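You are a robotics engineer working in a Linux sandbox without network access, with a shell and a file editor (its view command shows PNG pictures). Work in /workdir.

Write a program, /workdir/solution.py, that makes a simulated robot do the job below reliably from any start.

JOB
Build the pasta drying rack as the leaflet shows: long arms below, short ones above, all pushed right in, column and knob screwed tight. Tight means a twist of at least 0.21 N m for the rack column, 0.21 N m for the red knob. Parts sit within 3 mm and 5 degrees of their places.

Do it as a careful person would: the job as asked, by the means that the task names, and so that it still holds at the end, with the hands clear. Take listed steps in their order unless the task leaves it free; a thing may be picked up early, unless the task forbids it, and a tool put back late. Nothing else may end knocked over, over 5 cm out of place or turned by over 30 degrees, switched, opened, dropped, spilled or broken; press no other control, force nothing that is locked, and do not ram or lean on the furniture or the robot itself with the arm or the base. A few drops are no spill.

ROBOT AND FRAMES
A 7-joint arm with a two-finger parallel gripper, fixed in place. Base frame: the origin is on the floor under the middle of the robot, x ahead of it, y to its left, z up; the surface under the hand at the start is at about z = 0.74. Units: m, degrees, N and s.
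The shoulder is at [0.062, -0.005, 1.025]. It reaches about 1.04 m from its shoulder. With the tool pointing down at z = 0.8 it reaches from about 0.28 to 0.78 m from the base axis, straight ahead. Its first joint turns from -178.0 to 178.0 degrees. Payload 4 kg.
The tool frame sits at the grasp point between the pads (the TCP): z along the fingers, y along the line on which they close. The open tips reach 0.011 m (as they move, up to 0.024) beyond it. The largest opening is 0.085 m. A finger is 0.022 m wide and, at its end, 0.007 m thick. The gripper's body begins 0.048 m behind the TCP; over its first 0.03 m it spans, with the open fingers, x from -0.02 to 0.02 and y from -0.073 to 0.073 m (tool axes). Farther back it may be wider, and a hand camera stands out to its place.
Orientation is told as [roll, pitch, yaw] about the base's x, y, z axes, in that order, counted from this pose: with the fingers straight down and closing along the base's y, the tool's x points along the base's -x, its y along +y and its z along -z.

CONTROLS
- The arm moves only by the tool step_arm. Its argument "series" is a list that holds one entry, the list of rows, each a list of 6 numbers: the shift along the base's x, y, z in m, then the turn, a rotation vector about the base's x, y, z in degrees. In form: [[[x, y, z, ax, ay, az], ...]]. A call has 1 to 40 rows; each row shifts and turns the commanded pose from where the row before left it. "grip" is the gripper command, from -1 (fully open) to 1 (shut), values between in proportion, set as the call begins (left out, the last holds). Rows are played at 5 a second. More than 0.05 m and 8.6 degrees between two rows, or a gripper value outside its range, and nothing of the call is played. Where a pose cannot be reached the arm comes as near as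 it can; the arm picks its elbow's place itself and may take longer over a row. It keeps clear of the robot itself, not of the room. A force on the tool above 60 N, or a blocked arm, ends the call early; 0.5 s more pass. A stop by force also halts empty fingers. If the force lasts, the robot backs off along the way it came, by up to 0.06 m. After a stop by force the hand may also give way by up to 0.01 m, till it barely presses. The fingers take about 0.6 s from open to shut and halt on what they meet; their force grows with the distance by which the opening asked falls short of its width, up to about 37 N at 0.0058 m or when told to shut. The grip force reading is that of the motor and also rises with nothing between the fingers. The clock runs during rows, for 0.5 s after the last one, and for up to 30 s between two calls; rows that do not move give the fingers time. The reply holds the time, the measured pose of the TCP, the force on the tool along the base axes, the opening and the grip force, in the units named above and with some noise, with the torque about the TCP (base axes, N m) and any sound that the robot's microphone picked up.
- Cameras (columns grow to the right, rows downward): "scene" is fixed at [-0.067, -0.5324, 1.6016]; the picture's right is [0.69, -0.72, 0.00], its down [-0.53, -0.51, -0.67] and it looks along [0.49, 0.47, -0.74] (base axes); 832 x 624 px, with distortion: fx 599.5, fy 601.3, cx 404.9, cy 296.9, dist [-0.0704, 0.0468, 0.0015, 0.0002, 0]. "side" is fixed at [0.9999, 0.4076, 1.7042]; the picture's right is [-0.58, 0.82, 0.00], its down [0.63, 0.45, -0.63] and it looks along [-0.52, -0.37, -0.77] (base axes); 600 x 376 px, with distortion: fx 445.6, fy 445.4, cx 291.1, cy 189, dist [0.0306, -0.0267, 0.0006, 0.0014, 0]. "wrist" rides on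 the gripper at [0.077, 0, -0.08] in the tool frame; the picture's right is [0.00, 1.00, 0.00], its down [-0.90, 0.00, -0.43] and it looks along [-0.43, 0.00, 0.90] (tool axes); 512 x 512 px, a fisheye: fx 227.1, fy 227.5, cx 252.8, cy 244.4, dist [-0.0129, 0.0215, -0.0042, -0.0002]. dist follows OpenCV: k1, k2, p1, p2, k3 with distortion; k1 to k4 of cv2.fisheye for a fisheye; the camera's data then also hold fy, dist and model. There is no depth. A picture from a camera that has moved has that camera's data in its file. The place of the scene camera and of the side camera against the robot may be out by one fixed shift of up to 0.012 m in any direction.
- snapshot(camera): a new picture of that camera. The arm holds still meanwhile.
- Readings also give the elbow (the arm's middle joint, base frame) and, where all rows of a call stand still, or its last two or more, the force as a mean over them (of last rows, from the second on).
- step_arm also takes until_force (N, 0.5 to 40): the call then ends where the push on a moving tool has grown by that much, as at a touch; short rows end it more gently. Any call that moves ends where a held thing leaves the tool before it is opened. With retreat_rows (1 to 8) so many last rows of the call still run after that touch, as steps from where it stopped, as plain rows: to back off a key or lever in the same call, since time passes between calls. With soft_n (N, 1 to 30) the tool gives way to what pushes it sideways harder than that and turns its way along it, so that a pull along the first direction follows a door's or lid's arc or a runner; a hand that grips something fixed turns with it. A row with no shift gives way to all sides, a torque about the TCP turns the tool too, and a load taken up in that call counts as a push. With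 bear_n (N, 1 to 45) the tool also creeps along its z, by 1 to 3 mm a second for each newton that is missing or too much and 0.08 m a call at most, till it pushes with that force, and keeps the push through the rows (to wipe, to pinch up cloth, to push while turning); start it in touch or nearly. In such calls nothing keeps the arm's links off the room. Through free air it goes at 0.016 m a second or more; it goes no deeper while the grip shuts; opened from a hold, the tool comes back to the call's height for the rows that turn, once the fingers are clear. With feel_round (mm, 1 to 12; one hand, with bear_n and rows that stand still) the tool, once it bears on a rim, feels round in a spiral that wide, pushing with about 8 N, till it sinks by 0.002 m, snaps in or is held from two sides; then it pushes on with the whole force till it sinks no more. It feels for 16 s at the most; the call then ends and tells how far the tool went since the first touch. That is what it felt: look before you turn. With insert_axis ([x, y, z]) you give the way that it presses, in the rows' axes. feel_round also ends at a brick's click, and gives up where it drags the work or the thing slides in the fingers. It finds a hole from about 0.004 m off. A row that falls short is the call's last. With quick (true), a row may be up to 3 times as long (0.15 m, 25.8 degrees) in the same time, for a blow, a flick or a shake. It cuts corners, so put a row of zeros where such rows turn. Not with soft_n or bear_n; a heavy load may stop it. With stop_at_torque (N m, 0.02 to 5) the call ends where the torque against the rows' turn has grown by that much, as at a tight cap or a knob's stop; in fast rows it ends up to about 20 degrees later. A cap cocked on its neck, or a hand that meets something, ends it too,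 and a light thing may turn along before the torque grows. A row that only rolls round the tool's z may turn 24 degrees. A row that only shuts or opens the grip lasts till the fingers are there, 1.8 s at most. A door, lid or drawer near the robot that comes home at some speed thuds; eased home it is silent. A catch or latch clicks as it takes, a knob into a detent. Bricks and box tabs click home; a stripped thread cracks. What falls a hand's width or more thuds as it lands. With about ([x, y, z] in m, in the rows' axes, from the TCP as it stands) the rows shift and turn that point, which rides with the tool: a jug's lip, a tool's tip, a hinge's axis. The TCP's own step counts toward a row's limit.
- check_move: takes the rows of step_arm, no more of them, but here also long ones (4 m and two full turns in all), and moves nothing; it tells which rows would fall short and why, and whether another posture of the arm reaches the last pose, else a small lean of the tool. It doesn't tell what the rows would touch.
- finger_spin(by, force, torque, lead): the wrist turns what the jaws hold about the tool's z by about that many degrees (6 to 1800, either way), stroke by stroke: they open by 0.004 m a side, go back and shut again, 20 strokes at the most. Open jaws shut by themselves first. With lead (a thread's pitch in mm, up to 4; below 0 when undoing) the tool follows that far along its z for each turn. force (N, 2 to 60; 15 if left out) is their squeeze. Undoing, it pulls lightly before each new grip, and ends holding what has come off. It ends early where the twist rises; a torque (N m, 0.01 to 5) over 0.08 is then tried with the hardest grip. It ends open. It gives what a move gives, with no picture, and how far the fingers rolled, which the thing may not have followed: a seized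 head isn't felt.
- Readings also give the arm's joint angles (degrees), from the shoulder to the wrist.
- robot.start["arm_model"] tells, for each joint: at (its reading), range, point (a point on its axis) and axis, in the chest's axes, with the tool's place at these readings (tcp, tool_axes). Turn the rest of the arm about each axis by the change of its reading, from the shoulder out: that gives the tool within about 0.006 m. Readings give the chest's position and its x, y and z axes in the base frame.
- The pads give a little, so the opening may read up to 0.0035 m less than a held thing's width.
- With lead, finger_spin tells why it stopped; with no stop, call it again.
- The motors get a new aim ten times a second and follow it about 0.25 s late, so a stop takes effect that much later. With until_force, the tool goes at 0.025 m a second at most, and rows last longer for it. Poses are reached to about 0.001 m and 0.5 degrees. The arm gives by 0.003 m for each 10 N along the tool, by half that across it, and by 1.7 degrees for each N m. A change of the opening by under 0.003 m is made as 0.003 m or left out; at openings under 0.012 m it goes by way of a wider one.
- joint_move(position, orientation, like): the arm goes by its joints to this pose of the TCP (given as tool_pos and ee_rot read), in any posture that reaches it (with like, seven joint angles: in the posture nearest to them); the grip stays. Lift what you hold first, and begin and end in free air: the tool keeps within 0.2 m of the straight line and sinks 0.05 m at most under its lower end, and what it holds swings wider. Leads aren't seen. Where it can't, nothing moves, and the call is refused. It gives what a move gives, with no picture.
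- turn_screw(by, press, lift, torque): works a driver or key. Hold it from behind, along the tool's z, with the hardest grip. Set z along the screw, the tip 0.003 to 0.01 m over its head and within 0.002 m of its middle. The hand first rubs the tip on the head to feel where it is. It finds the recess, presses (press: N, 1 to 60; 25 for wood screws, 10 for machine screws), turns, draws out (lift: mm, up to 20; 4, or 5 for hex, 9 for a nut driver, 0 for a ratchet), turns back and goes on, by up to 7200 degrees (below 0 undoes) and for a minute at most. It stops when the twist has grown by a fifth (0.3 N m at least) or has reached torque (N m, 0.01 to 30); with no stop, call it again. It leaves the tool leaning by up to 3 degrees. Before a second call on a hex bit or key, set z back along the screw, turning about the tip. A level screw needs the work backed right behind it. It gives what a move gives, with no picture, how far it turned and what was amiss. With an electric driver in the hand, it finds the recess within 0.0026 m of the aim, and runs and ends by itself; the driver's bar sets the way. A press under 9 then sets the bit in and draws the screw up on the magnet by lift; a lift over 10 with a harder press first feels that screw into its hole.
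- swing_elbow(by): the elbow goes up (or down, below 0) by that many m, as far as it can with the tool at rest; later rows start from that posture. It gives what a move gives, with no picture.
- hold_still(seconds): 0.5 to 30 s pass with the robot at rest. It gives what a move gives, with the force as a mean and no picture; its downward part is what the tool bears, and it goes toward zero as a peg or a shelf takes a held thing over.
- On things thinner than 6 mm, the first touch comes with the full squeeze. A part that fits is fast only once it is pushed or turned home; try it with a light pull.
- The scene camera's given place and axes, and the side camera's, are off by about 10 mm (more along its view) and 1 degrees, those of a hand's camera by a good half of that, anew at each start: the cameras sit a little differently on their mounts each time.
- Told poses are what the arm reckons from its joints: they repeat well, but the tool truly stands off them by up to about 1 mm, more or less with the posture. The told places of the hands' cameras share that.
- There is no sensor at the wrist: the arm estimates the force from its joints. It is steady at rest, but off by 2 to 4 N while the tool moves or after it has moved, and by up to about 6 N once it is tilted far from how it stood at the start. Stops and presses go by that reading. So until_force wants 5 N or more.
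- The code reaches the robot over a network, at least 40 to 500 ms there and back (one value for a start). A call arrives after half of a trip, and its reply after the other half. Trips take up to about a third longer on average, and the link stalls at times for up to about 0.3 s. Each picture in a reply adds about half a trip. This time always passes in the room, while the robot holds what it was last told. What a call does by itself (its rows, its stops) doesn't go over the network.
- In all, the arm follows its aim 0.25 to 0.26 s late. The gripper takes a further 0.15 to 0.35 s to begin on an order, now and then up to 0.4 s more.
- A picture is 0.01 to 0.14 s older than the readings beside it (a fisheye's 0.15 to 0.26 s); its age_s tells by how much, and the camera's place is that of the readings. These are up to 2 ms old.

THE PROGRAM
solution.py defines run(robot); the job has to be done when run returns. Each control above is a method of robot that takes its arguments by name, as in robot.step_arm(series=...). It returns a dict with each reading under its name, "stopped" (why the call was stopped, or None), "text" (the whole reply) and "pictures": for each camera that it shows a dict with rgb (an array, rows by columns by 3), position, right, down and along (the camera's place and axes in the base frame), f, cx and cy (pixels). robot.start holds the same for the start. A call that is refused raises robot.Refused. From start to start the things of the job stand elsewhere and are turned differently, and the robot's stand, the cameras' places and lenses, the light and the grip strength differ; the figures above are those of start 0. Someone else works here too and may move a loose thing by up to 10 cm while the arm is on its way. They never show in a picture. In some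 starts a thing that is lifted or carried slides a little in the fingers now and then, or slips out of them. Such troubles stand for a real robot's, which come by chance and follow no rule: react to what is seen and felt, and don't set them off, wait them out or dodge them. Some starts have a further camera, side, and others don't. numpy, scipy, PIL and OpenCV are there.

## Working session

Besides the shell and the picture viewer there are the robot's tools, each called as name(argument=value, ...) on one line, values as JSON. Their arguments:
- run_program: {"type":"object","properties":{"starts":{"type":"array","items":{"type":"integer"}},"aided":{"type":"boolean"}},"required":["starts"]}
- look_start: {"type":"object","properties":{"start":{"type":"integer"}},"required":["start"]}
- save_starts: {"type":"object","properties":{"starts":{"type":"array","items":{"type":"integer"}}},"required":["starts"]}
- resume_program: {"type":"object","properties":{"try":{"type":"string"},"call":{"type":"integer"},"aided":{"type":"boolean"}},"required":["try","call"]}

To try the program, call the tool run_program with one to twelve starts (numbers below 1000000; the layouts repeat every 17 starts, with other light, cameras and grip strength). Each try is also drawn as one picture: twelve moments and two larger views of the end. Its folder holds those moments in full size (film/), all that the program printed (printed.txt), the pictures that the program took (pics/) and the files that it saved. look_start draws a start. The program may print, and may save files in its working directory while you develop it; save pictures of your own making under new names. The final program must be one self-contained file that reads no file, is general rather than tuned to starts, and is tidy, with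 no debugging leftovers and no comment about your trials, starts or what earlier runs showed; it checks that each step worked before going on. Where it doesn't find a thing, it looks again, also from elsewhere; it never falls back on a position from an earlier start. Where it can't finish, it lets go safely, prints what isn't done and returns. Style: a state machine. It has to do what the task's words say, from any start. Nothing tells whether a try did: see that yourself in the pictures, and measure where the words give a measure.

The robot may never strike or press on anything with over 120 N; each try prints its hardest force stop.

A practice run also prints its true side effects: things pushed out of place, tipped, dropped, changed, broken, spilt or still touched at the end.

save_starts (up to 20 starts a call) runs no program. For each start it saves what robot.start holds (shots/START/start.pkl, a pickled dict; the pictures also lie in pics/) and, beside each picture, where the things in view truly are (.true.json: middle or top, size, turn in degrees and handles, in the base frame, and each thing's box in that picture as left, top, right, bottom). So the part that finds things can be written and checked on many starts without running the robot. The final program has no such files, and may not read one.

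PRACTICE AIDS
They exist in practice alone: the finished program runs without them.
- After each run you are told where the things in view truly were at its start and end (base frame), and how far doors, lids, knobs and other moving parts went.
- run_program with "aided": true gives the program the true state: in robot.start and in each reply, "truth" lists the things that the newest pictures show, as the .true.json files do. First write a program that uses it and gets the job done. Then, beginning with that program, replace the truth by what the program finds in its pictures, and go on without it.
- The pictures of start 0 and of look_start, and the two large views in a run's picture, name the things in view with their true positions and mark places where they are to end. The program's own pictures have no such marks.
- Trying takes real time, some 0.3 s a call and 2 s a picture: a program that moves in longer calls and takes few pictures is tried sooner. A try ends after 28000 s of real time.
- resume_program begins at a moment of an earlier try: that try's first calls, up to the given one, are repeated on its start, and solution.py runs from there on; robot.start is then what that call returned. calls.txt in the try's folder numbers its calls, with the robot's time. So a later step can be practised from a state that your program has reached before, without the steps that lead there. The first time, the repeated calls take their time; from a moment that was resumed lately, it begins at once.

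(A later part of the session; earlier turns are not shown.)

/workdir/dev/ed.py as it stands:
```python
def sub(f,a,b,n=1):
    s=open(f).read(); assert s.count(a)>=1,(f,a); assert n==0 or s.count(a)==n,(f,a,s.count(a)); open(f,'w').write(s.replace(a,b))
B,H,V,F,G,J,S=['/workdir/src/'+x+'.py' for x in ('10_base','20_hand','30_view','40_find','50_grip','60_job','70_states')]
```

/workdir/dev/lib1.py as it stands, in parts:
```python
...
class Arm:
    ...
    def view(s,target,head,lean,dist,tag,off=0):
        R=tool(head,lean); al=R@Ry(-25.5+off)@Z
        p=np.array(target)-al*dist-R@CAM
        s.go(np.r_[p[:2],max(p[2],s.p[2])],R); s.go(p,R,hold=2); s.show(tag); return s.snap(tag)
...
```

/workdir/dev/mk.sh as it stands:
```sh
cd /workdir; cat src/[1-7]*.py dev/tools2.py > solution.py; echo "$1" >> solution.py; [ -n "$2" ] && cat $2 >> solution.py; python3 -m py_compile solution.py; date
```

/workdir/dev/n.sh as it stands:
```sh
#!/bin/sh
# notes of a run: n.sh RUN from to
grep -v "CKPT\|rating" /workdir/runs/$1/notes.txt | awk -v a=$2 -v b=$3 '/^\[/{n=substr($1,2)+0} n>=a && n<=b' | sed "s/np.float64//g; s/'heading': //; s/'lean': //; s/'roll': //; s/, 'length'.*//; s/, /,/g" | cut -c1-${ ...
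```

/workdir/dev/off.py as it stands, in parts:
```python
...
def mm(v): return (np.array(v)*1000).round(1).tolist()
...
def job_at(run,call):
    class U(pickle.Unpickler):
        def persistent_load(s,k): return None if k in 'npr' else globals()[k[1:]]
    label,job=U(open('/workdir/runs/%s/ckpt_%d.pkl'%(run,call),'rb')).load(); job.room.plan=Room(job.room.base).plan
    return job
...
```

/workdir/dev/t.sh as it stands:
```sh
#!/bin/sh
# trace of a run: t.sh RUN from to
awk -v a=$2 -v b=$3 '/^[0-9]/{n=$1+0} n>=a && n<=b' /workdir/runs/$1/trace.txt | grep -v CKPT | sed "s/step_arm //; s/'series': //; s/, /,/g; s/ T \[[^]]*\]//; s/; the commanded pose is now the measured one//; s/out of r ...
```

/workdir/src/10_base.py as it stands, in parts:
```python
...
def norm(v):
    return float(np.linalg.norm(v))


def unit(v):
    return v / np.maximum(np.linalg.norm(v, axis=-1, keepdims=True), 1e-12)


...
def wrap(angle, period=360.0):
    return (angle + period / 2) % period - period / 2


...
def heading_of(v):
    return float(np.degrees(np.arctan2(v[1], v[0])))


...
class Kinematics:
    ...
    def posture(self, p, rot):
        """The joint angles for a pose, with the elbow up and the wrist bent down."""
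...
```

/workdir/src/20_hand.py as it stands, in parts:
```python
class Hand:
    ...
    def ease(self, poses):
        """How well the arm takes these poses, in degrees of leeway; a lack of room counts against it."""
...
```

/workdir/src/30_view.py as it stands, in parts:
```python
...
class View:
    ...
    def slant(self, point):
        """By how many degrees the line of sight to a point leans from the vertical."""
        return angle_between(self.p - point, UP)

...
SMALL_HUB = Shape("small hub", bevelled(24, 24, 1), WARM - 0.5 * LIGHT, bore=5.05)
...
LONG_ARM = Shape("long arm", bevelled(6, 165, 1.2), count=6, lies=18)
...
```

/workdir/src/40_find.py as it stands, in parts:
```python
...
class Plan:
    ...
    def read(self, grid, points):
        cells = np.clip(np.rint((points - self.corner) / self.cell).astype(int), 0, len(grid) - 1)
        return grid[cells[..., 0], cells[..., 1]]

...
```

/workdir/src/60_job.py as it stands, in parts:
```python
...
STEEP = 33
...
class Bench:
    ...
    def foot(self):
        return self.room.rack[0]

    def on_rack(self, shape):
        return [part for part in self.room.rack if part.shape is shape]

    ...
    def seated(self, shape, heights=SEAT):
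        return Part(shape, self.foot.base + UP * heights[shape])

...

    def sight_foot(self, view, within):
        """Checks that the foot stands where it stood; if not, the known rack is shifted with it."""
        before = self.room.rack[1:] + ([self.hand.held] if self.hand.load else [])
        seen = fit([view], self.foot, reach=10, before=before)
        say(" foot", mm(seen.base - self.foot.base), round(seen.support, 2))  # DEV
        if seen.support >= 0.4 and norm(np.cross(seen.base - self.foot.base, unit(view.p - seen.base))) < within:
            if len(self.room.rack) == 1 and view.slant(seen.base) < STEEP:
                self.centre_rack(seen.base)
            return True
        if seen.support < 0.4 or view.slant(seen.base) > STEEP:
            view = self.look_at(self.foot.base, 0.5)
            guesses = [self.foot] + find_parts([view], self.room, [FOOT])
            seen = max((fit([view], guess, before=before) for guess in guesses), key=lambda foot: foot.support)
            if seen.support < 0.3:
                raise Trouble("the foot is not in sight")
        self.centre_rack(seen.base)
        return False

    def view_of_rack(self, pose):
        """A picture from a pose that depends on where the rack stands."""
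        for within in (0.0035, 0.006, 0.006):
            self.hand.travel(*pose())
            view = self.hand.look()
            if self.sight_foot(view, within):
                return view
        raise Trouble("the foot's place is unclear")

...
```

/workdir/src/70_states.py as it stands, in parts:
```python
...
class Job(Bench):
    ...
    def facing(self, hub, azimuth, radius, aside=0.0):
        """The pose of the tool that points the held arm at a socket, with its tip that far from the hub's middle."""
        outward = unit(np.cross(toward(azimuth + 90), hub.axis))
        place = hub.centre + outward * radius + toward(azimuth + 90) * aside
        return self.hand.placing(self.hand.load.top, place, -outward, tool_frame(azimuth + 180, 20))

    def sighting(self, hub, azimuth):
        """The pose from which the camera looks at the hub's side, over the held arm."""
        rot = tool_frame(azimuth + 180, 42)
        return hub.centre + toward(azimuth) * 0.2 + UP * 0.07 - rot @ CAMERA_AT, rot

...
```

```bash
cd /workdir && python3 - <<'E'
exec(open('dev/ed.py').read())
sub(J,"def sight_foot(self, view, within):","def sight_foot(self, view, within, support):")
sub(J,"        if seen.support >= 0.4 and norm(np.cross(seen.base - self.foot.base, unit(view.p - seen.base))) < within:","        if seen.support >= support and norm(np.cross(seen.base - self.foot.base, unit(view.p - seen.base))) < within:")
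sub(J,"        if seen.support < 0.4 or view.slant(seen.base) > STEEP:","        if seen.support < support or view.slant(seen.base) > STEEP:")
sub(J,"for within in (0.0035, 0.006, 0.006):","for within, support in ((0.0035, 0.4), (0.006, 0.25), (0.006, 0.25)):")
sub(J,"self.sight_foot(view, within):","self.sight_foot(view, within, support):")
E
sh dev/mk.sh "ALL_CKPT=False"
```

```text
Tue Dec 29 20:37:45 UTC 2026
```

run_program(starts=[35,36,38,39,43,46], aided=true)

```text
start 35: the program ran to its end; ended at 1153 s after 434 calls; force stops 0; side effects: none; picture: runs/034_start35/film.png
truly, at the start (base frame, m): marble foot middle [0.492, 0.412, 0.768], turned -80.0 degrees; dark foot collar middle [0.699, 0.102, 0.749], turned 42.0 degrees; large hub middle [0.533, 0.011, 0.752], turned -18.0 degrees; long rack arm middle [0.2, 0.678, 0.758], turned -79.0 degrees; long rack arm middle [0.208, 0.641, 0.758], turned -79.0 degrees; long rack arm middle [0.215, 0.604, 0.758], turned -79.0 degrees; long rack arm middle [0.223, 0.567, 0.758], turned -79.0 degrees; long rack arm middle [0.23, 0.529, 0.758], turned -79.0 degrees; long rack arm middle [0.238, 0.492, 0.758], turned -79.0 degrees; spacer sleeve middle [0.855, 0.289, 0.758], turned -39.0 degrees; small hub middle [0.645, 0.041, 0.752], turned -171.0 degrees; short rack arm middle [0.551, 0.216, 0.758], turned -16.0 degrees; short rack arm middle [0.588, 0.206, 0.758], turned -16.0 degrees; short rack arm middle [0.624, 0.195, 0.758], turned -16.0 degrees; short rack arm middle [0.661, 0.185, 0.758], turned -16.0 degrees; rack column middle [0.895, 0.144, 0.754], turned 87.0 degrees
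truly, at the end (base frame, m): marble foot middle [0.491, 0.412, 0.768], turned -82.0 degrees; dark foot collar middle [0.49, 0.411, 0.776], turned 78.0 degrees; large hub middle [0.491, 0.412, 0.902], turned -62.0 degrees; long rack arm middle [0.534, 0.328, 0.9], turned 27.0 degrees; long rack arm middle [0.585, 0.407, 0.9], turned 87.0 degrees; long rack arm middle [0.543, 0.491, 0.9], turned 146.0 degrees; long rack arm middle [0.449, 0.497, 0.9], turned 26.0 degrees; long rack arm middle [0.396, 0.417, 0.899], turned 86.0 degrees; long rack arm middle [0.44, 0.332, 0.899], turned 147.0 degrees; spacer sleeve middle [0.491, 0.412, 0.932], turned 2.0 degrees; small hub middle [0.491, 0.412, 0.962], turned 116.0 degrees; short rack arm middle [0.463, 0.472, 0.96], turned -157.0 degrees; short rack arm middle [0.551, 0.44, 0.96], turned 114.0 degrees; short rack arm middle [0.52, 0.352, 0.96], turned 26.0 degrees; short rack arm middle [0.432, 0.383, 0.96], turned -64.0 degrees; rack column middle [0.491, 0.412, 0.885], turned -56.0 degrees
The rack is built.
t 1152.5 calls 434

start 36: the program ran to its end; ended at 1341 s after 448 calls; force stops 0; side effects: none; picture: runs/034_start36/film.png
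truly, at the start (base frame, m): marble foot middle [0.352, 0.279, 0.768], turned 44.0 degrees; dark foot collar middle [0.446, 0.428, 0.749], turned -55.0 degrees; large hub middle [0.534, 0.256, 0.752], turned 30.0 degrees; long rack arm middle [0.067, 0.606, 0.758], turned -40.0 degrees; long rack arm middle [0.097, 0.581, 0.758], turned -40.0 degrees; long rack arm middle [0.126, 0.557, 0.758], turned -40.0 degrees; long rack arm middle [0.155, 0.533, 0.758], turned -40.0 degrees; long rack arm middle [0.184, 0.508, 0.758], turned -40.0 degrees; long rack arm middle [0.213, 0.484, 0.758], turned -40.0 degrees; spacer sleeve middle [0.78, -0.035, 0.758], turned -63.0 degrees; small hub middle [0.607, -0.062, 0.752], turned 147.0 degrees; short rack arm middle [0.519, 0.116, 0.758], turned -33.0 degrees; short rack arm middle [0.551, 0.095, 0.758], turned -33.0 degrees; short rack arm middle [0.583, 0.074, 0.758], turned -33.0 degrees; short rack arm middle [0.614, 0.053, 0.758], turned -33.0 degrees; rack column middle [0.843, 0.142, 0.754], turned 80.0 degrees
truly, at the end (base frame, m): marble foot middle [0.352, 0.279, 0.768], turned 44.0 degrees; dark foot collar middle [0.352, 0.28, 0.776], turned -51.0 degrees; large hub middle [0.353, 0.279, 0.902], turned -6.0 degrees; long rack arm middle [0.389, 0.192, 0.9], turned 22.0 degrees; long rack arm middle [0.446, 0.268, 0.9], turned -97.0 degrees; long rack arm middle [0.409, 0.355, 0.9], turned -37.0 degrees; long rack arm middle [0.314, 0.366, 0.899], turned -156.0 degrees; long rack arm middle [0.258, 0.288, 0.901], turned 85.0 degrees; long rack arm middle [0.297, 0.202, 0.901], turned 144.0 degrees; spacer sleeve middle [0.353, 0.279, 0.932], turned 24.0 degrees; small hub middle [0.352, 0.279, 0.962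], turned 54.0 degrees; short rack arm middle [0.392, 0.332, 0.96], turned -36.0 degrees; short rack arm middle [0.406, 0.239, 0.96], turned -127.0 degrees; short rack arm middle [0.312, 0.226, 0.96], turned -37.0 degrees; short rack arm middle [0.3, 0.318, 0.96], turned -127.0 degrees; rack column middle [0.352, 0.279, 0.885], turned -22.0 degrees
The rack is built.
t 1340.2 calls 448

start 38: the program ran to its end; ended at 1265 s after 454 calls; force stops 0; side effects: none; picture: runs/034_start38/film.png
truly, at the start (base frame, m): marble foot middle [0.325, 0.34, 0.768], turned 35.0 degrees; dark foot collar middle [0.523, 0.303, 0.749], turned 49.0 degrees; large hub middle [0.717, -0.021, 0.752], turned -29.0 degrees; long rack arm middle [0.065, 0.612, 0.758], turned -44.0 degrees; long rack arm middle [0.093, 0.586, 0.758], turned -44.0 degrees; long rack arm middle [0.12, 0.56, 0.758], turned -44.0 degrees; long rack arm middle [0.148, 0.533, 0.758], turned -44.0 degrees; long rack arm middle [0.175, 0.507, 0.758], turned -44.0 degrees; long rack arm middle [0.202, 0.481, 0.758], turned -44.0 degrees; spacer sleeve middle [0.703, 0.093, 0.758], turned -31.0 degrees; small hub middle [0.471, 0.226, 0.752], turned 1.0 degrees; short rack arm middle [0.577, 0.102, 0.758], turned -68.0 degrees; short rack arm middle [0.591, 0.067, 0.758], turned -68.0 degrees; short rack arm middle [0.606, 0.032, 0.758], turned -68.0 degrees; short rack arm middle [0.62, -0.003, 0.758], turned -68.0 degrees; rack column middle [0.778, 0.133, 0.754], turned -62.0 degrees
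truly, at the end (base frame, m): marble foot middle [0.325, 0.34, 0.768], turned 35.0 degrees; dark foot collar middle [0.325, 0.34, 0.776], turned 73.0 degrees; large hub middle [0.326, 0.34, 0.902], turned -15.0 degrees; long rack arm middle [0.235, 0.367, 0.9], turned -107.0 degrees; long rack arm middle [0.257, 0.275, 0.9], turned -47.0 degrees; long rack arm middle [0.351, 0.249, 0.9], turned 16.0 degrees; long rack arm middle [0.417, 0.315, 0.901], turned 74.0 degrees; long rack arm middle [0.392, 0.407, 0.901], turned 135.0 degrees; long rack arm middle [0.301, 0.432, 0.899], turned -164.0 degrees; spacer sleeve middle [0.326, 0.341, 0.932], turned 42.0 degrees; small hub middle [0.325, 0.34, 0.962], turned -137.0 degrees; short rack arm middle [0.375, 0.384, 0.96], turned 131.0 degrees; short rack arm middle [0.37, 0.292, 0.96], turned 43.0 degrees; short rack arm middle [0.277, 0.295, 0.96], turned -47.0 degrees; short rack arm middle [0.281, 0.389, 0.96], turned -137.0 degrees; rack column middle [0.325, 0.34, 0.885], turned 124.0 degrees
Trouble: the short arm does not lie in the fingers as it should.
The rack is built.
t 1264.8 calls 454

start 39: the program ran to its end; ended at 1364 s after 486 calls; force stops 0; side effects: none; picture: runs/034_start39/film.png
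truly, at the start (base frame, m): marble foot middle [0.512, 0.169, 0.768], turned -3.0 degrees; dark foot collar middle [0.376, 0.023, 0.749], turned 116.0 degrees; large hub middle [0.337, -0.378, 0.752], turned 115.0 degrees; long rack arm middle [0.466, 0.545, 0.758], turned -93.0 degrees; long rack arm middle [0.465, 0.507, 0.758], turned -93.0 degrees; long rack arm middle [0.463, 0.469, 0.758], turned -93.0 degrees; long rack arm middle [0.461, 0.431, 0.758], turned -93.0 degrees; long rack arm middle [0.459, 0.393, 0.758], turned -93.0 degrees; long rack arm middle [0.458, 0.355, 0.758], turned -93.0 degrees; spacer sleeve middle [0.625, -0.209, 0.758], turned -63.0 degrees; small hub middle [0.426, -0.306, 0.752], turned -72.0 degrees; short rack arm middle [0.528, -0.117, 0.758], turned -90.0 degrees; short rack arm middle [0.528, -0.155, 0.758], turned -90.0 degrees; short rack arm middle [0.528, -0.193, 0.758], turned -90.0 degrees; short rack arm middle [0.528, -0.231, 0.758], turned -90.0 degrees; rack column middle [0.578, -0.378, 0.754], turned 12.0 degrees
truly, at the end (base frame, m): marble foot middle [0.512, 0.169, 0.768], turned -3.0 degrees; dark foot collar middle [0.512, 0.168, 0.776], turned 169.0 degrees; large hub middle [0.512, 0.169, 0.902], turned -179.0 degrees; long rack arm middle [0.465, 0.25, 0.9], turned -150.0 degrees; long rack arm middle [0.418, 0.168, 0.9], turned -90.0 degrees; long rack arm middle [0.465, 0.087, 0.9], turned -31.0 degrees; long rack arm middle [0.563, 0.089, 0.899], turned 33.0 degrees; long rack arm middle [0.607, 0.17, 0.899], turned 91.0 degrees; long rack arm middle [0.557, 0.252, 0.899], turned 152.0 degrees; spacer sleeve middle [0.513, 0.169, 0.932], turned -44.0 degrees; small hub middle [0.513,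 0.169, 0.962], turned -118.0 degrees; short rack arm middle [0.546, 0.226, 0.96], turned -30.0 degrees; short rack arm middle [0.571, 0.137, 0.96], turned 61.0 degrees; short rack arm middle [0.481, 0.111, 0.96], turned -29.0 degrees; short rack arm middle [0.455, 0.202, 0.96], turned -120.0 degrees; rack column middle [0.512, 0.169, 0.885], turned -94.0 degrees
Trouble: the long arm misses its socket.
Trouble: the short arm has slid in the fingers.
Trouble: the short arm has slid in the fingers.
The rack is built.
t 1363.6 calls 486

start 43: the program ran to its end; ended at 831 s after 371 calls; force stops 0; side effects: none; picture: runs/034_start43/film.png
truly, at the start (base frame, m): marble foot middle [0.45, 0.392, 0.768], turned 10.0 degrees; dark foot collar middle [0.469, 0.064, 0.749], turned 179.0 degrees; large hub middle [0.268, 0.23, 0.752], turned 143.0 degrees; long rack arm middle [0.041, 0.527, 0.758], turned -10.0 degrees; long rack arm middle [0.079, 0.52, 0.758], turned -10.0 degrees; long rack arm middle [0.116, 0.514, 0.758], turned -10.0 degrees; long rack arm middle [0.153, 0.507, 0.758], turned -10.0 degrees; long rack arm middle [0.191, 0.5, 0.758], turned -10.0 degrees; long rack arm middle [0.228, 0.493, 0.758], turned -10.0 degrees; spacer sleeve middle [0.767, 0.067, 0.758], turned -92.0 degrees; small hub middle [0.549, -0.043, 0.752], turned -95.0 degrees; short rack arm middle [0.524, 0.185, 0.758], turned -37.0 degrees; short rack arm middle [0.555, 0.162, 0.758], turned -37.0 degrees; short rack arm middle [0.585, 0.139, 0.758], turned -37.0 degrees; short rack arm middle [0.616, 0.116, 0.758], turned -37.0 degrees; rack column middle [0.808, 0.213, 0.754], turned -173.0 degrees
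truly, at the end (base frame, m): marble foot middle [0.449, 0.392, 0.768], turned 10.0 degrees; dark foot collar middle [0.449, 0.393, 0.776], turned -80.0 degrees; large hub middle [0.45, 0.392, 0.902], turned 61.0 degrees; long rack arm middle [0.355, 0.392, 0.9], turned -90.0 degrees; long rack arm middle [0.403, 0.31, 0.9], turned -30.0 degrees; long rack arm middle [0.496, 0.31, 0.9], turned 29.0 degrees; long rack arm middle [0.545, 0.393, 0.9], turned 90.0 degrees; long rack arm middle [0.497, 0.474, 0.9], turned 150.0 degrees; long rack arm middle [0.403, 0.475, 0.9], turned -151.0 degrees; spacer sleeve middle [0.45, 0.392, 0.932], turned -51.0 degrees; small hub middle [0.45, 0.392, 0.962], turned -5.0 degrees; short rack arm middle [0.524, 0.187, 0.758], turned -37.0 degrees; short rack arm middle [0.554, 0.163, 0.758], turned -37.0 degrees; short rack arm middle [0.584, 0.14, 0.758], turned -37.0 degrees; short rack arm middle [0.615, 0.117, 0.758], turned -37.0 degrees; rack column middle [0.449, 0.392, 0.885], turned -82.0 degrees
Trouble: it found no way there; nothing moved.
Trouble: it found no way there; nothing moved.
Trouble: it found no way there; nothing moved.
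Trouble: it found no way there; nothing moved.
Trouble: it found no way there; nothing moved.
Trouble: it found no way there; nothing moved.
Trouble: it found no way there; nothing moved.
Trouble: it found no way there; nothing moved.
Not done: fitting 4 x short arm, 1 x red knob; tightening the red knob.
t 831.3 calls 371

start 46: the program ran to its end; ended at 1229 s after 484 calls; force stops 0; side effects: pt high arm3 on the floor; picture: runs/034_start46/film.png
truly, at the start (base frame, m): marble foot middle [0.427, 0.144, 0.768], turned 86.0 degrees; dark foot collar middle [0.482, -0.161, 0.749], turned 149.0 degrees; large hub middle [0.453, -0.02, 0.752], turned 67.0 degrees; long rack arm middle [0.405, 0.473, 0.758], turned -78.0 degrees; long rack arm middle [0.413, 0.435, 0.758], turned -78.0 degrees; long rack arm middle [0.421, 0.398, 0.758], turned -78.0 degrees; long rack arm middle [0.429, 0.361, 0.758], turned -78.0 degrees; long rack arm middle [0.437, 0.324, 0.758], turned -78.0 degrees; long rack arm middle [0.445, 0.287, 0.758], turned -78.0 degrees; spacer sleeve middle [0.675, -0.114, 0.758], turned -103.0 degrees; small hub middle [0.317, -0.134, 0.752], turned 108.0 degrees; short rack arm middle [0.364, -0.221, 0.758], turned -84.0 degrees; short rack arm middle [0.368, -0.259, 0.758], turned -84.0 degrees; short rack arm middle [0.372, -0.297, 0.758], turned -84.0 degrees; short rack arm middle [0.376, -0.335, 0.758], turned -84.0 degrees; rack column middle [0.746, -0.367, 0.754], turned -106.0 degrees
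truly, at the end (base frame, m): marble foot middle [0.427, 0.144, 0.768], turned 86.0 degrees; dark foot collar middle [0.427, 0.144, 0.776], turned -170.0 degrees; large hub middle [0.427, 0.144, 0.902], turned -20.0 degrees; long rack arm middle [0.409, 0.237, 0.9], turned -169.0 degrees; long rack arm middle [0.339, 0.179, 0.9], turned -112.0 degrees; long rack arm middle [0.354, 0.083, 0.901], turned -50.0 degrees; long rack arm middle [0.441, 0.05, 0.899], turned 6.0 degrees; long rack arm middle [0.516, 0.112, 0.899], turned 72.0 degrees; long rack arm middle [0.5, 0.205, 0.9], turned -51.0 degrees; spacer sleeve middle [0.427, 0.144, 0.932], turned -50.0 degrees; small hub middle [0.427, 0.143, 0.962], turned -19.0 degrees; short rack arm middle [0.364, 0.166, 0.961], turned -110.0 degrees; short rack arm middle [0.446, 0.207, 0.96], turned -16.0 degrees; short rack arm middle [-0.019, -0.419, 0.006], turned 162.0 degrees; short rack arm middle [0.489, 0.122, 0.96], turned -108.0 degrees; rack column middle [0.427, 0.144, 0.885], turned 88.0 degrees
Trouble: the long arm slipped out of the fingers.
Trouble: the short arm slipped out of the fingers.
Trouble: the short arm is nowhere to be seen.
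Not done: fitting 1 x short arm, 1 x red knob; tightening the red knob.
t 1228.8 calls 484
```

```bash
cd /workdir; sh dev/n.sh 034_start43 295 335 170 | grep -v "^ \|^Trace" | head -30; sh dev/t.sh 034_start43 304 330 260 | grep -v "^#" | head -30
```

```text
[296]  seen [0.2,-1.1,-0.0] 0.87 1.17
[299]  gripped 0.012 [0.0,0.3,-0.2] [-2.4  -1.12  3.54]
[302]    fell short 0 [  62.1    6.6  -19.9  144.9   91.3   35.  -133.7]
[304]    fell short 1 [  47.5    8.7  -35.8  144.9   92.4   37.5 -134.9]
[305] TROUBLE Traceback (most recent call last):
Refused: it found no way there; nothing moved

[307]    fell short 0 [  40.5   10.3  -44.2  144.9   92.9   40.  -135.6]
[309]    fell short 1 [  33.1   13.1  -54.   144.8   93.    44.1 -136.2]
[310] TROUBLE Traceback (most recent call last):
Refused: it found no way there; nothing moved

[312]    fell short 0 [  24.1   20.5  -68.5  145.    93.3   53.4 -137.2]
[314]    fell short 1 [  23.    22.2  -70.9  145.2   93.6   55.5 -137.7]
[315] TROUBLE Traceback (most recent call last):
Refused: it found no way there; nothing moved

[320] take short arm [523.0,184.6,758.3] {0,20,12
[323]  seen [-0.1,0.4,-0.0] 0.8 1.12
[326]  gripped 0.012 [0.4,0.3,-0.2] [-1.54 -1.    2.64]
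[329]    fell short 0 [  55.3    7.   -27.   144.9   91.7   35.8 -134.2]
[331]    fell short 1 [  42.1    9.9  -42.5  145.    93.    39.9 -136.1]
[332] TROUBLE Traceback (most recent call last):
Refused: it found no way there; nothing moved

[334]    fell short 0 [  28.2   14.6  -59.8  145.    93.6   45.9 -136.4]
304 swing_elbow {'by': 0.3} -> t 715.3 [0.2757,0.2908,0.9371] [0.6,42.4,-150.2] F [-2.3,-1.4,-0.9] op 0.012 34.8 q [48,9,-36,145,92,38,-135] OOR: row 1
305 joint_move REFUSED it found no way there; nothing moved
  File "solution.py",line 1702,in run
    state = state() if visits[step] <= 8 else self.give_up
            ~~~~~^^
  File "solution.py",line 1551,in plug
    hub,azimuth = self.aim_at_socket()
                   ~~~~~~~~~~~~~~~~~~^^
  File "solution.py",line 1506,in aim_at_socket
    far = self.view_of_rack(lambda: self.sighting(self.seated(HUB_OF[shape]),self.station))
  File "solution.py",line 1119,in view_of_rack
    self.hand.travel(*pose())
    ~~~~~~~~~~~~~~~~^^^^^^^^^
  File "solution.py",line 322,in travel
    self.change_posture(route[min(4,len(route) - 1)])
    ~~~~~~~~~~~~~~~~~~~^^^^^^^^^^^^^^^^^^^^^^^^^^^^^^^
  File "solution.py",line 341,in change_posture
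    self.note(self.robot.joint_move(position=p.tolist(),orientation=angles.tolist(),like=q.tolist()))
              ~~~~~~~~~~~~~~~~~~~~~^^^^^^^^^^^^^^^^^^^^^^^^^^^^^^^^^^^^^^^^^^^^^^^^^^^^^^^^^^^^^^^^^^^
  File "solution.py",line 1725,in call
    try: r = f(**kw)
             ~^^^^^^
    return self._answer()
           ~~~~~~~~~~~~^^
Refused: it found no way there; nothing moved

306 {(3,[-3.6,-0.8,-15.9,0.2,0.6,0.6])} -> t 716.2 [0.2755,0.2906,0.9356] [0.6,42.4,-150.2] F [-2,-1.7,2.0] op 0.012 34.4 q [40,10,-44,145,93,40,-136] OOR: row 1 (row 1: joint 4 at its end (1 is at the shoulder); short by 0.015 m and 1.0 degrees)
```

```bash
cd /workdir && sh dev/n.sh 034_start46 0 500 150 | grep -B4 -A6 "TROUBLE" | head -70; grep -n "left the tool" runs/034_start46/trace.txt | cut -c1-420
```

```text
[170]  arm out by -0.4 droop -4.4 turn 0.9 0.69 err ([-0.0,0.6,-5.5],-3,-12.5)
[170] take long arm [429.7,361.2,759.5] {0,20,-12
[173]  seen [0.0,-0.6,-0.0] 0.9 1.11
[176]  gripped 0.012 [0.6,0.2,0.4] [0.44 1.8  4.72]
[177] TROUBLE the long arm slipped out of the fingers
[184]  study long arm [426.4,359.7,758.4] [0.978 0.21  0.003] 0.82 1.29 err ([-0.3,0.4,-0.4],0,-2.7)
[184] take long arm [426.4,359.7,758.4] {0,20,-12
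[187]  seen [0.0,-0.1,0.0] 0.91 1.42
[190]  gripped 0.012 [0.7,0.1,0.3] [0.28 0.3  4.14]
[194]  foot [1.9,-1.0,-0.0] 0.47
[194]  far 0.0 0.96 -1.0
--
[355]  arm out by -0.7 droop -4.2 turn 0.8 0.84 err ([-0.1,-1.0,-4.5],-4,-8.5)
[355] take short arm [373.2,-296.5,759.5] {180,20,0
[359]  seen [0.0,-0.6,-0.0] 0.77 1.37
[362]  gripped 0.012 [0.1,-0.4,0.0] [ 0.46 -0.14  2.25]
[364] TROUBLE the short arm slipped out of the fingers
[386]  study short arm [708.1,369.1,738.9] [-0.988  0.117 -0.097] 0.26 0.11 err ([212.6,193.0,221.1],-3,221.7)
[386] take short arm [377.6,-335.3,759.5] {180,20,0
[390]  seen [-0.0,0.3,-0.0] 0.76 1.37
[393]  gripped 0.012 [-0.1,-0.3,0.9] [ 0.15 -0.16  2.77]
[398]  foot [1.0,0.4,-0.0] 0.81
[398]  far -0.5 0.86 1.6
--
[462]    route 278 0.8
[464]    fell short 0 [ -86.9   17.2 -110.5  145.     4.6   22.7 -165.4]
[466]    fell short 1 [-104.    23.1 -144.7  144.8   10.9   30.2 -176.4]
[470]  study short arm [247.3,130.2,766.0] [ 0.853 -0.475  0.216] 0.1 0.0 err ([124.7,88.1,195.0],-1,179.6)
[482] TROUBLE the short arm is nowhere to be seen
271:177 step_arm {'series': (4, [0.0, 0.0, 40.0, 0.0, -0.0, -0.0])} -> t 535.1 [0.406, 0.3595, 0.816] [12.5, 19.4, -163.7] F [0.7, -0.3, 2.8] T [0.06, 0.3, -0.2] op 0.0 30.4 q [62, 39, 3, 103, 35, 37, -73] stopped in row 4: the held thing left the tool; the commanded pose is now the measured one
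591:364 step_arm {'series': (40, [-38.4, 209.1, 148.3, 71.9, -116.0, 202.2])} -> t 900.8 [0.3428, -0.2184, 0.8546] [15.4, -13.6, 84.6] F [1.7, -0.7, 1.6] T [0.02, 0.03, -0.21] op 0.0 30.4 q [-55, 38, -23, 99, 11, 66, -66] stopped in row 14: the held thing left the tool; the commanded pose is now the measured one
```

```bash
cd /workdir && sh dev/t.sh 034_start43 292 304 330 | grep -v "^#\|^ " | head -14; echo; sh dev/t.sh 034_start46 355 368 330 | grep -v "^#" | head -20; grep -h "left the tool" runs/0[23]*/trace.txt | cut -c1-200
```

```text
292   pic 49
293 {(1,[0,0,0,0,0,0.0]),'grip': 0.48235294117647065} -> t 690.9 [0.3787,0.392,0.996] [0.1,29.9,179.9] F [-1.1,-2.5,-0.1] op 0.0221 0.0 q [54,22,-18,98,42,58,-93] 
294 {(16,[146.7,-222.4,-183.1,14.9,23.5,48.1])} -> t 695.3 [0.525,0.1698,0.8132] [-13,19.6,-131.1] F [-1.9,-1.9,1.7] op 0.0221 0.0 q [-27,54,-55,103,35,36,13] 
295 swing_elbow {'by': 0.3} -> t 698.8 [0.525,0.1695,0.8131] [-13,19.6,-131.1] F [-3.4,-0.8,3.0] op 0.0221 0.2 q [3,40,-5,104,-35,36,73] OOR: row 1
296   pic 50
297 {(3,[-1.1,0.2,-9.5,-0.2,-0.1,-0.1])} -> t 700.1 [0.5245,0.1698,0.8037] [-12.4,19.8,-130.9] F [-0.5,-0.5,2.8] op 0.0221 0.1 q [2,40,-6,105,-36,34,74] 
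298 {(6,[-5.6,3.6,-29.5,0,0,0.0]),'until_force': 12} -> t 702.3 [0.5187,0.1732,0.774] [-12.5,19.7,-131.0] F [-3.1,-0.3,3.5] op 0.0221 0.2 q [1,44,-8,107,-37,29,77] 
299 {(1,[0,0,0,0,0,0.0]),'grip': 1.0} -> t 703.5 [0.5189,0.1737,0.774] [-12.4,19.4,-131.0] F [-2.3,-1,4.1] op 0.012 34.8 q [2,44,-7,106,-37,29,76] 
300 {(4,[0,0,40,-0,-0,-0.0])} -> t 704.8 [0.5191,0.1737,0.8141] [-12.4,19.4,-131.0] F [-2,-0.8,1.1] op 0.012 34.6 q [3,39,-5,105,-34,35,72] 
301 {(28,[-246.2,116.7,107.1,-2.2,-32.2,-12.0])} -> t 712.5 [0.2762,0.2911,0.9405] [1.1,42.8,-149.9] F [-1,-1,1.0] op 0.012 34.3 q [62,7,-20,145,91,35,-134] OOR: row 26 (row 26: joint 4 at its end (1 is at the shoulder); short by 0.02 m and 1.0 degrees)
302 swing_elbow {'by': 0.3} -> t 713.3 [0.2762,0.2911,0.9408] [1.1,42.8,-149.9] F [-1,-1,0.8] op 0.012 35.4 q [62,7,-20,145,91,35,-134] OOR: row 1
303 {(3,[-4.1,-1.1,-19.6,0.3,1.1,0.7])} -> t 714.4 [0.2757,0.2911,0.9374] [0.6,42.4,-150.2] F [-2.1,-1.6,-0.8] op 0.012 34.8 q [47,9,-36,145,92,38,-135] OOR: row 1 (row 1: joint 4 at its end (1 is at the shoulder); short by 0.017 m and 1.0 degrees)
304 swing_elbow {'by': 0.3} -> t 715.3 [0.2757,0.2908,0.9371] [0.6,42.4,-150.2] F [-2.3,-1.4,-0.9] op 0.012 34.8 q [48,9,-36,145,92,38,-135] OOR: row 1

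355   pic 66
356 {(1,[0,0,0,0,0,0.0]),'grip': 0.48235294117647065} -> t 880.9 [0.5384,0.0509,1.0551] [-3.5,-18.9,-99.4] F [1.5,1.3,2.3] op 0.0235 0.0 q [8,33,-15,64,22,97,59] 
357 {(38,[-154.9,-346.2,-239.1,-27.1,-38,-244.9])} -> t 889.2 [0.3831,-0.2955,0.8152] [0.2,20,6.7] F [1,-0.4,1.6] op 0.0235 0.1 q [-8,50,44,92,-19,63,-118] 
358 swing_elbow {'by': 0.3} -> t 891.2 [0.3836,-0.2956,0.8156] [0.1,20,6.7] F [1.6,0.6,0.7] op 0.0235 0.1 q [-29,44,8,91,9,61,-144] OOR: row 1
359   pic 67
360 {(3,[1,-0.3,-9.8,-0.1,-0,-0.4])} -> t 892.7 [0.3851,-0.2954,0.8058] [0.1,20,6.2] F [1.9,0.8,2.2] op 0.0235 0.1 q [-29,45,8,91,9,60,-144] 
361 {(6,[-0.5,-0.5,-30,0,0,0.0]),'until_force': 12} -> t 894.9 [0.3846,-0.2962,0.7757] [0.1,19.9,6.2] F [0.4,-0.1,2.1] op 0.0235 0.1 q [-29,48,8,92,8,56,-144] 
362 {(1,[0,0,0,0,0,0.0]),'grip': 1.0} -> t 896.1 [0.3847,-0.2963,0.7758] [0.1,19.9,6.2] F [0.5,-0.2,2.3] op 0.012 37.4 q [-29,48,8,92,8,56,-144] 
363 {(4,[0,0,40,0,0,0.0])} -> t 897.5 [0.3839,-0.2958,0.8154] [0.1,19.9,6.2] F [0.7,-0.9,1.5] op 0.012 38.3 q [-29,44,8,91,9,61,-144] 
364 {(40,[-38.4,209.1,148.3,71.9,-116,202.2])} -> t 900.8 [0.3428,-0.2184,0.8546] [15.4,-13.6,84.6] F [1.7,-0.7,1.6] op 0.0 30.4 q [-55,38,-23,99,11,66,-66] stopped in row 14: the held thing left the tool
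365 {(1,[0,0,0,0,0,0.0]),'grip': -1.0} -> t 902.4 [0.3427,-0.2184,0.8547] [15.4,-13.6,84.5] F [1.6,-0.7,1.6] op 0.0853 0.0 q [-55,38,-23,99,11,66,-66] heard: thud
366 {(9,[54.1,49.4,167,-20.7,-8.8,-45.2])} -> t 905.1 [0.3973,-0.1689,1.0221] [0.1,0,40.2] F [-0.9,-1.1,2.4] op 0.0853 0.2 q [-38,12,-14,98,3,70,-116] 
367   pic 68
368 {(1,[0,0,0,0,0,0.0]),'grip': -1.0} -> t 908.8 [0.3973,-0.169,1.0219] [0.1,0,40.2] F [-0.9,-1.1,2.3] op 0.0853 0.1 q [-38,12,-14,98,3,70,-116] 
394 step_arm {'series': (40, [-72.6, 253.9, 244.3, -102.1, -60.2, 258.2])} -> t 921.4 [0.4028, 0.0155, 1.0438] [44.1, 14.5, -43.6] F [1.3, -0.2, 1.7] T [-0.06, 0.2, -0.11] op 0.0254 2.6 q [-30, 5, 8, 
# TROUBLE a move was stopped: stopped in row 12: the held thing left the tool; the commanded pose is now the measured one
499 step_arm {'series': (19, [261.4, 64.2, -288.2, 37.8, -3.0, 43.3])} -> t 1027.4 [0.5053, 0.239, 1.0834] [-12.2, 22.0, -107.3] F [-0.5, 2.4, 1.1] T [-0.46, -0.11, 0.02] op 0.0 30.0 q [23, 25, 15, 74
76 step_arm {'series': (8, [0.4, 0.5, -50.7, 0.0, 0.0, 0.0]), 'until_force': 6} -> t 205.5 [0.278, 0.7375, 0.7791] [30.8, -0.5, 15.1] F [-0.1, -1.3, -1.3] T [0.41, -0.07, 0.05] op 0.0 29.5 q [61, 64, 
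405 step_arm {'series': (3, [36.1, 4.1, -0.4, 0.0, -0.0, 5.0])} -> t 883.7 [0.3735, -0.0652, 0.9786] [-0.2, 20.1, -102.5] F [1.2, -1.3, 0.0] T [-0.03, 0.14, -0.07] op 0.0 30.1 q [-10, 10, 24, 114, -25
66 step_arm {'series': (9, [21.4, -203.7, 10.0, -0.0, -0.0, -15.2])} -> t 169.2 [0.8048, -0.0028, 0.8502] [-15.0, -0.4, 66.7] F [-0.2, 0.3, 0.5] T [-0.01, -0.27, -0.03] op 0.0 29.7 q [3, 61, 4, 44, 3,
234 step_arm {'series': (25, [64.2, -274.1, 52.2, 25.6, 30.1, -46.6])} -> t 733.7 [0.4203, 0.2262, 0.8623] [-0.2, 41.9, -49.6] F [1.1, -2.7, 0.7] T [0.3, 0.03, -0.01] op 0.0 27.8 q [-8, 47, -26, 94, -
177 step_arm {'series': (4, [0.0, 0.0, 40.0, 0.0, -0.0, -0.0])} -> t 535.1 [0.406, 0.3595, 0.816] [12.5, 19.4, -163.7] F [0.7, -0.3, 2.8] T [0.06, 0.3, -0.2] op 0.0 30.4 q [62, 39, 3, 103, 35, 37, -73
364 step_arm {'series': (40, [-38.4, 209.1, 148.3, 71.9, -116.0, 202.2])} -> t 900.8 [0.3428, -0.2184, 0.8546] [15.4, -13.6, 84.6] F [1.7, -0.7, 1.6] T [0.02, 0.03, -0.21] op 0.0 30.4 q [-55, 38, -23,
```

View /workdir/runs/034_start46/film.png

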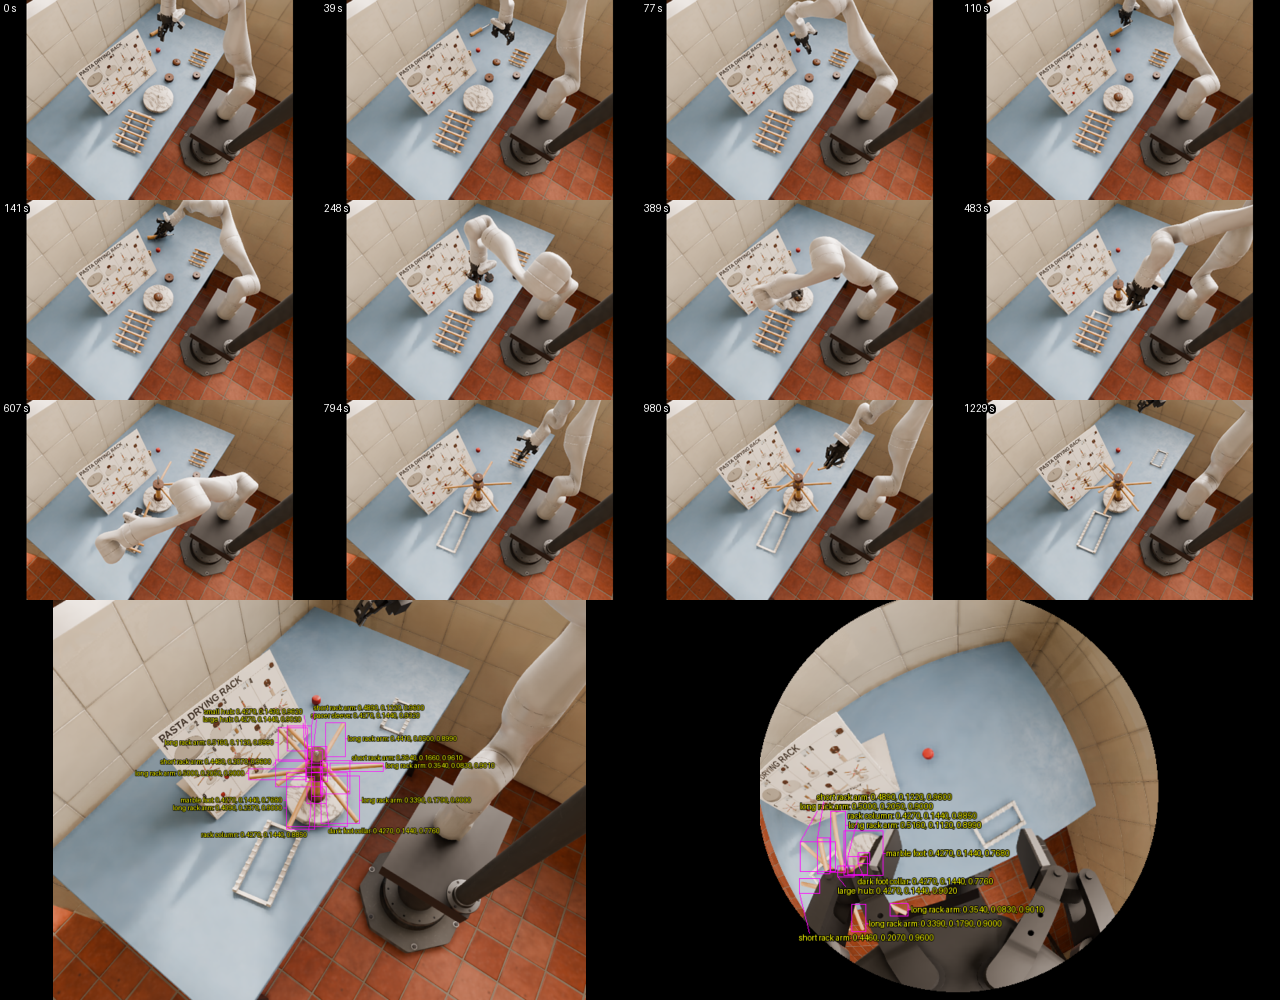

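```bash
cd /workdir && ls runs/034_start43/ckpt_29* runs/034_start43/ckpt_30*; cat > /tmp/x9.py <<'E'
exec(open('/workdir/dev/off.py').read())
job=job_at('034_start43',300); hand=job.hand; print(job.station, hand.arm.limits.T)
hub=job.seated(SMALL_HUB); pitch=90
for az in heading_of(job.on_rack(LONG_ARM)[0].axis)+np.arange(30,360,60):
    s=job.sighting(hub,az); f=[job.facing(hub,az+st,r) for r in (0.01,0.05) for st in (-45,0,45,90)]
    print(round(wrap(az)), round(hand.ease([s]),1), hand.arm.posture(*s).round(), [round(hand.ease([x])) for x in f], round(hand.ease([s]+f)), mm(job.room.plan.read(job.room.to_edge,s[0])))
E
python3 /tmp/x9.py
```

```text
runs/034_start43/ckpt_290.pkl
runs/034_start43/ckpt_292.pkl
runs/034_start43/ckpt_300.pkl
runs/034_start43/ckpt_305.pkl
150 [[-175. -126. -175.    2. -175. -117. -175.]
 [ 175.  126.  175.  145.  175.  117.  175.]]
150 19.2 [  87.   50.    0.   68.   37.   85. -128.] [7, 21, 22, 23, -29, 21, 21, 22] -29 243.60000610351562
-150 -15.8 [  80.    9.    0.  148.  101.   32. -145.] [22, 22, 24, 24, 22, 21, 24, 24] -16 100.80000305175781
-90 21.9 [ -3.  27.   0. 114. -54.  56. 131.] [22, 25, 23, -1012, 22, 25, 22, -1012] -1012 151.1999969482422
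-30 -1012.0 [ 14.  81.   0.   0. -35. 127. 121.] [25, 21, -1012, -1012, 25, 17, -1012, -1012] -1012 349.20001220703125
30 -1021.9 [ 39.  82.   0.   0.  -9. 139. 167.] [11, -1012, -1012, 18, -15, -1012, -1012, 14] -1022 492.0
90 -1017.5 [  64.   82.    0.    0.   24.  134. -143.] [-1012, -1012, 20, 22, -1012, -1012, 19, 22] -1017 436.79998779296875
```

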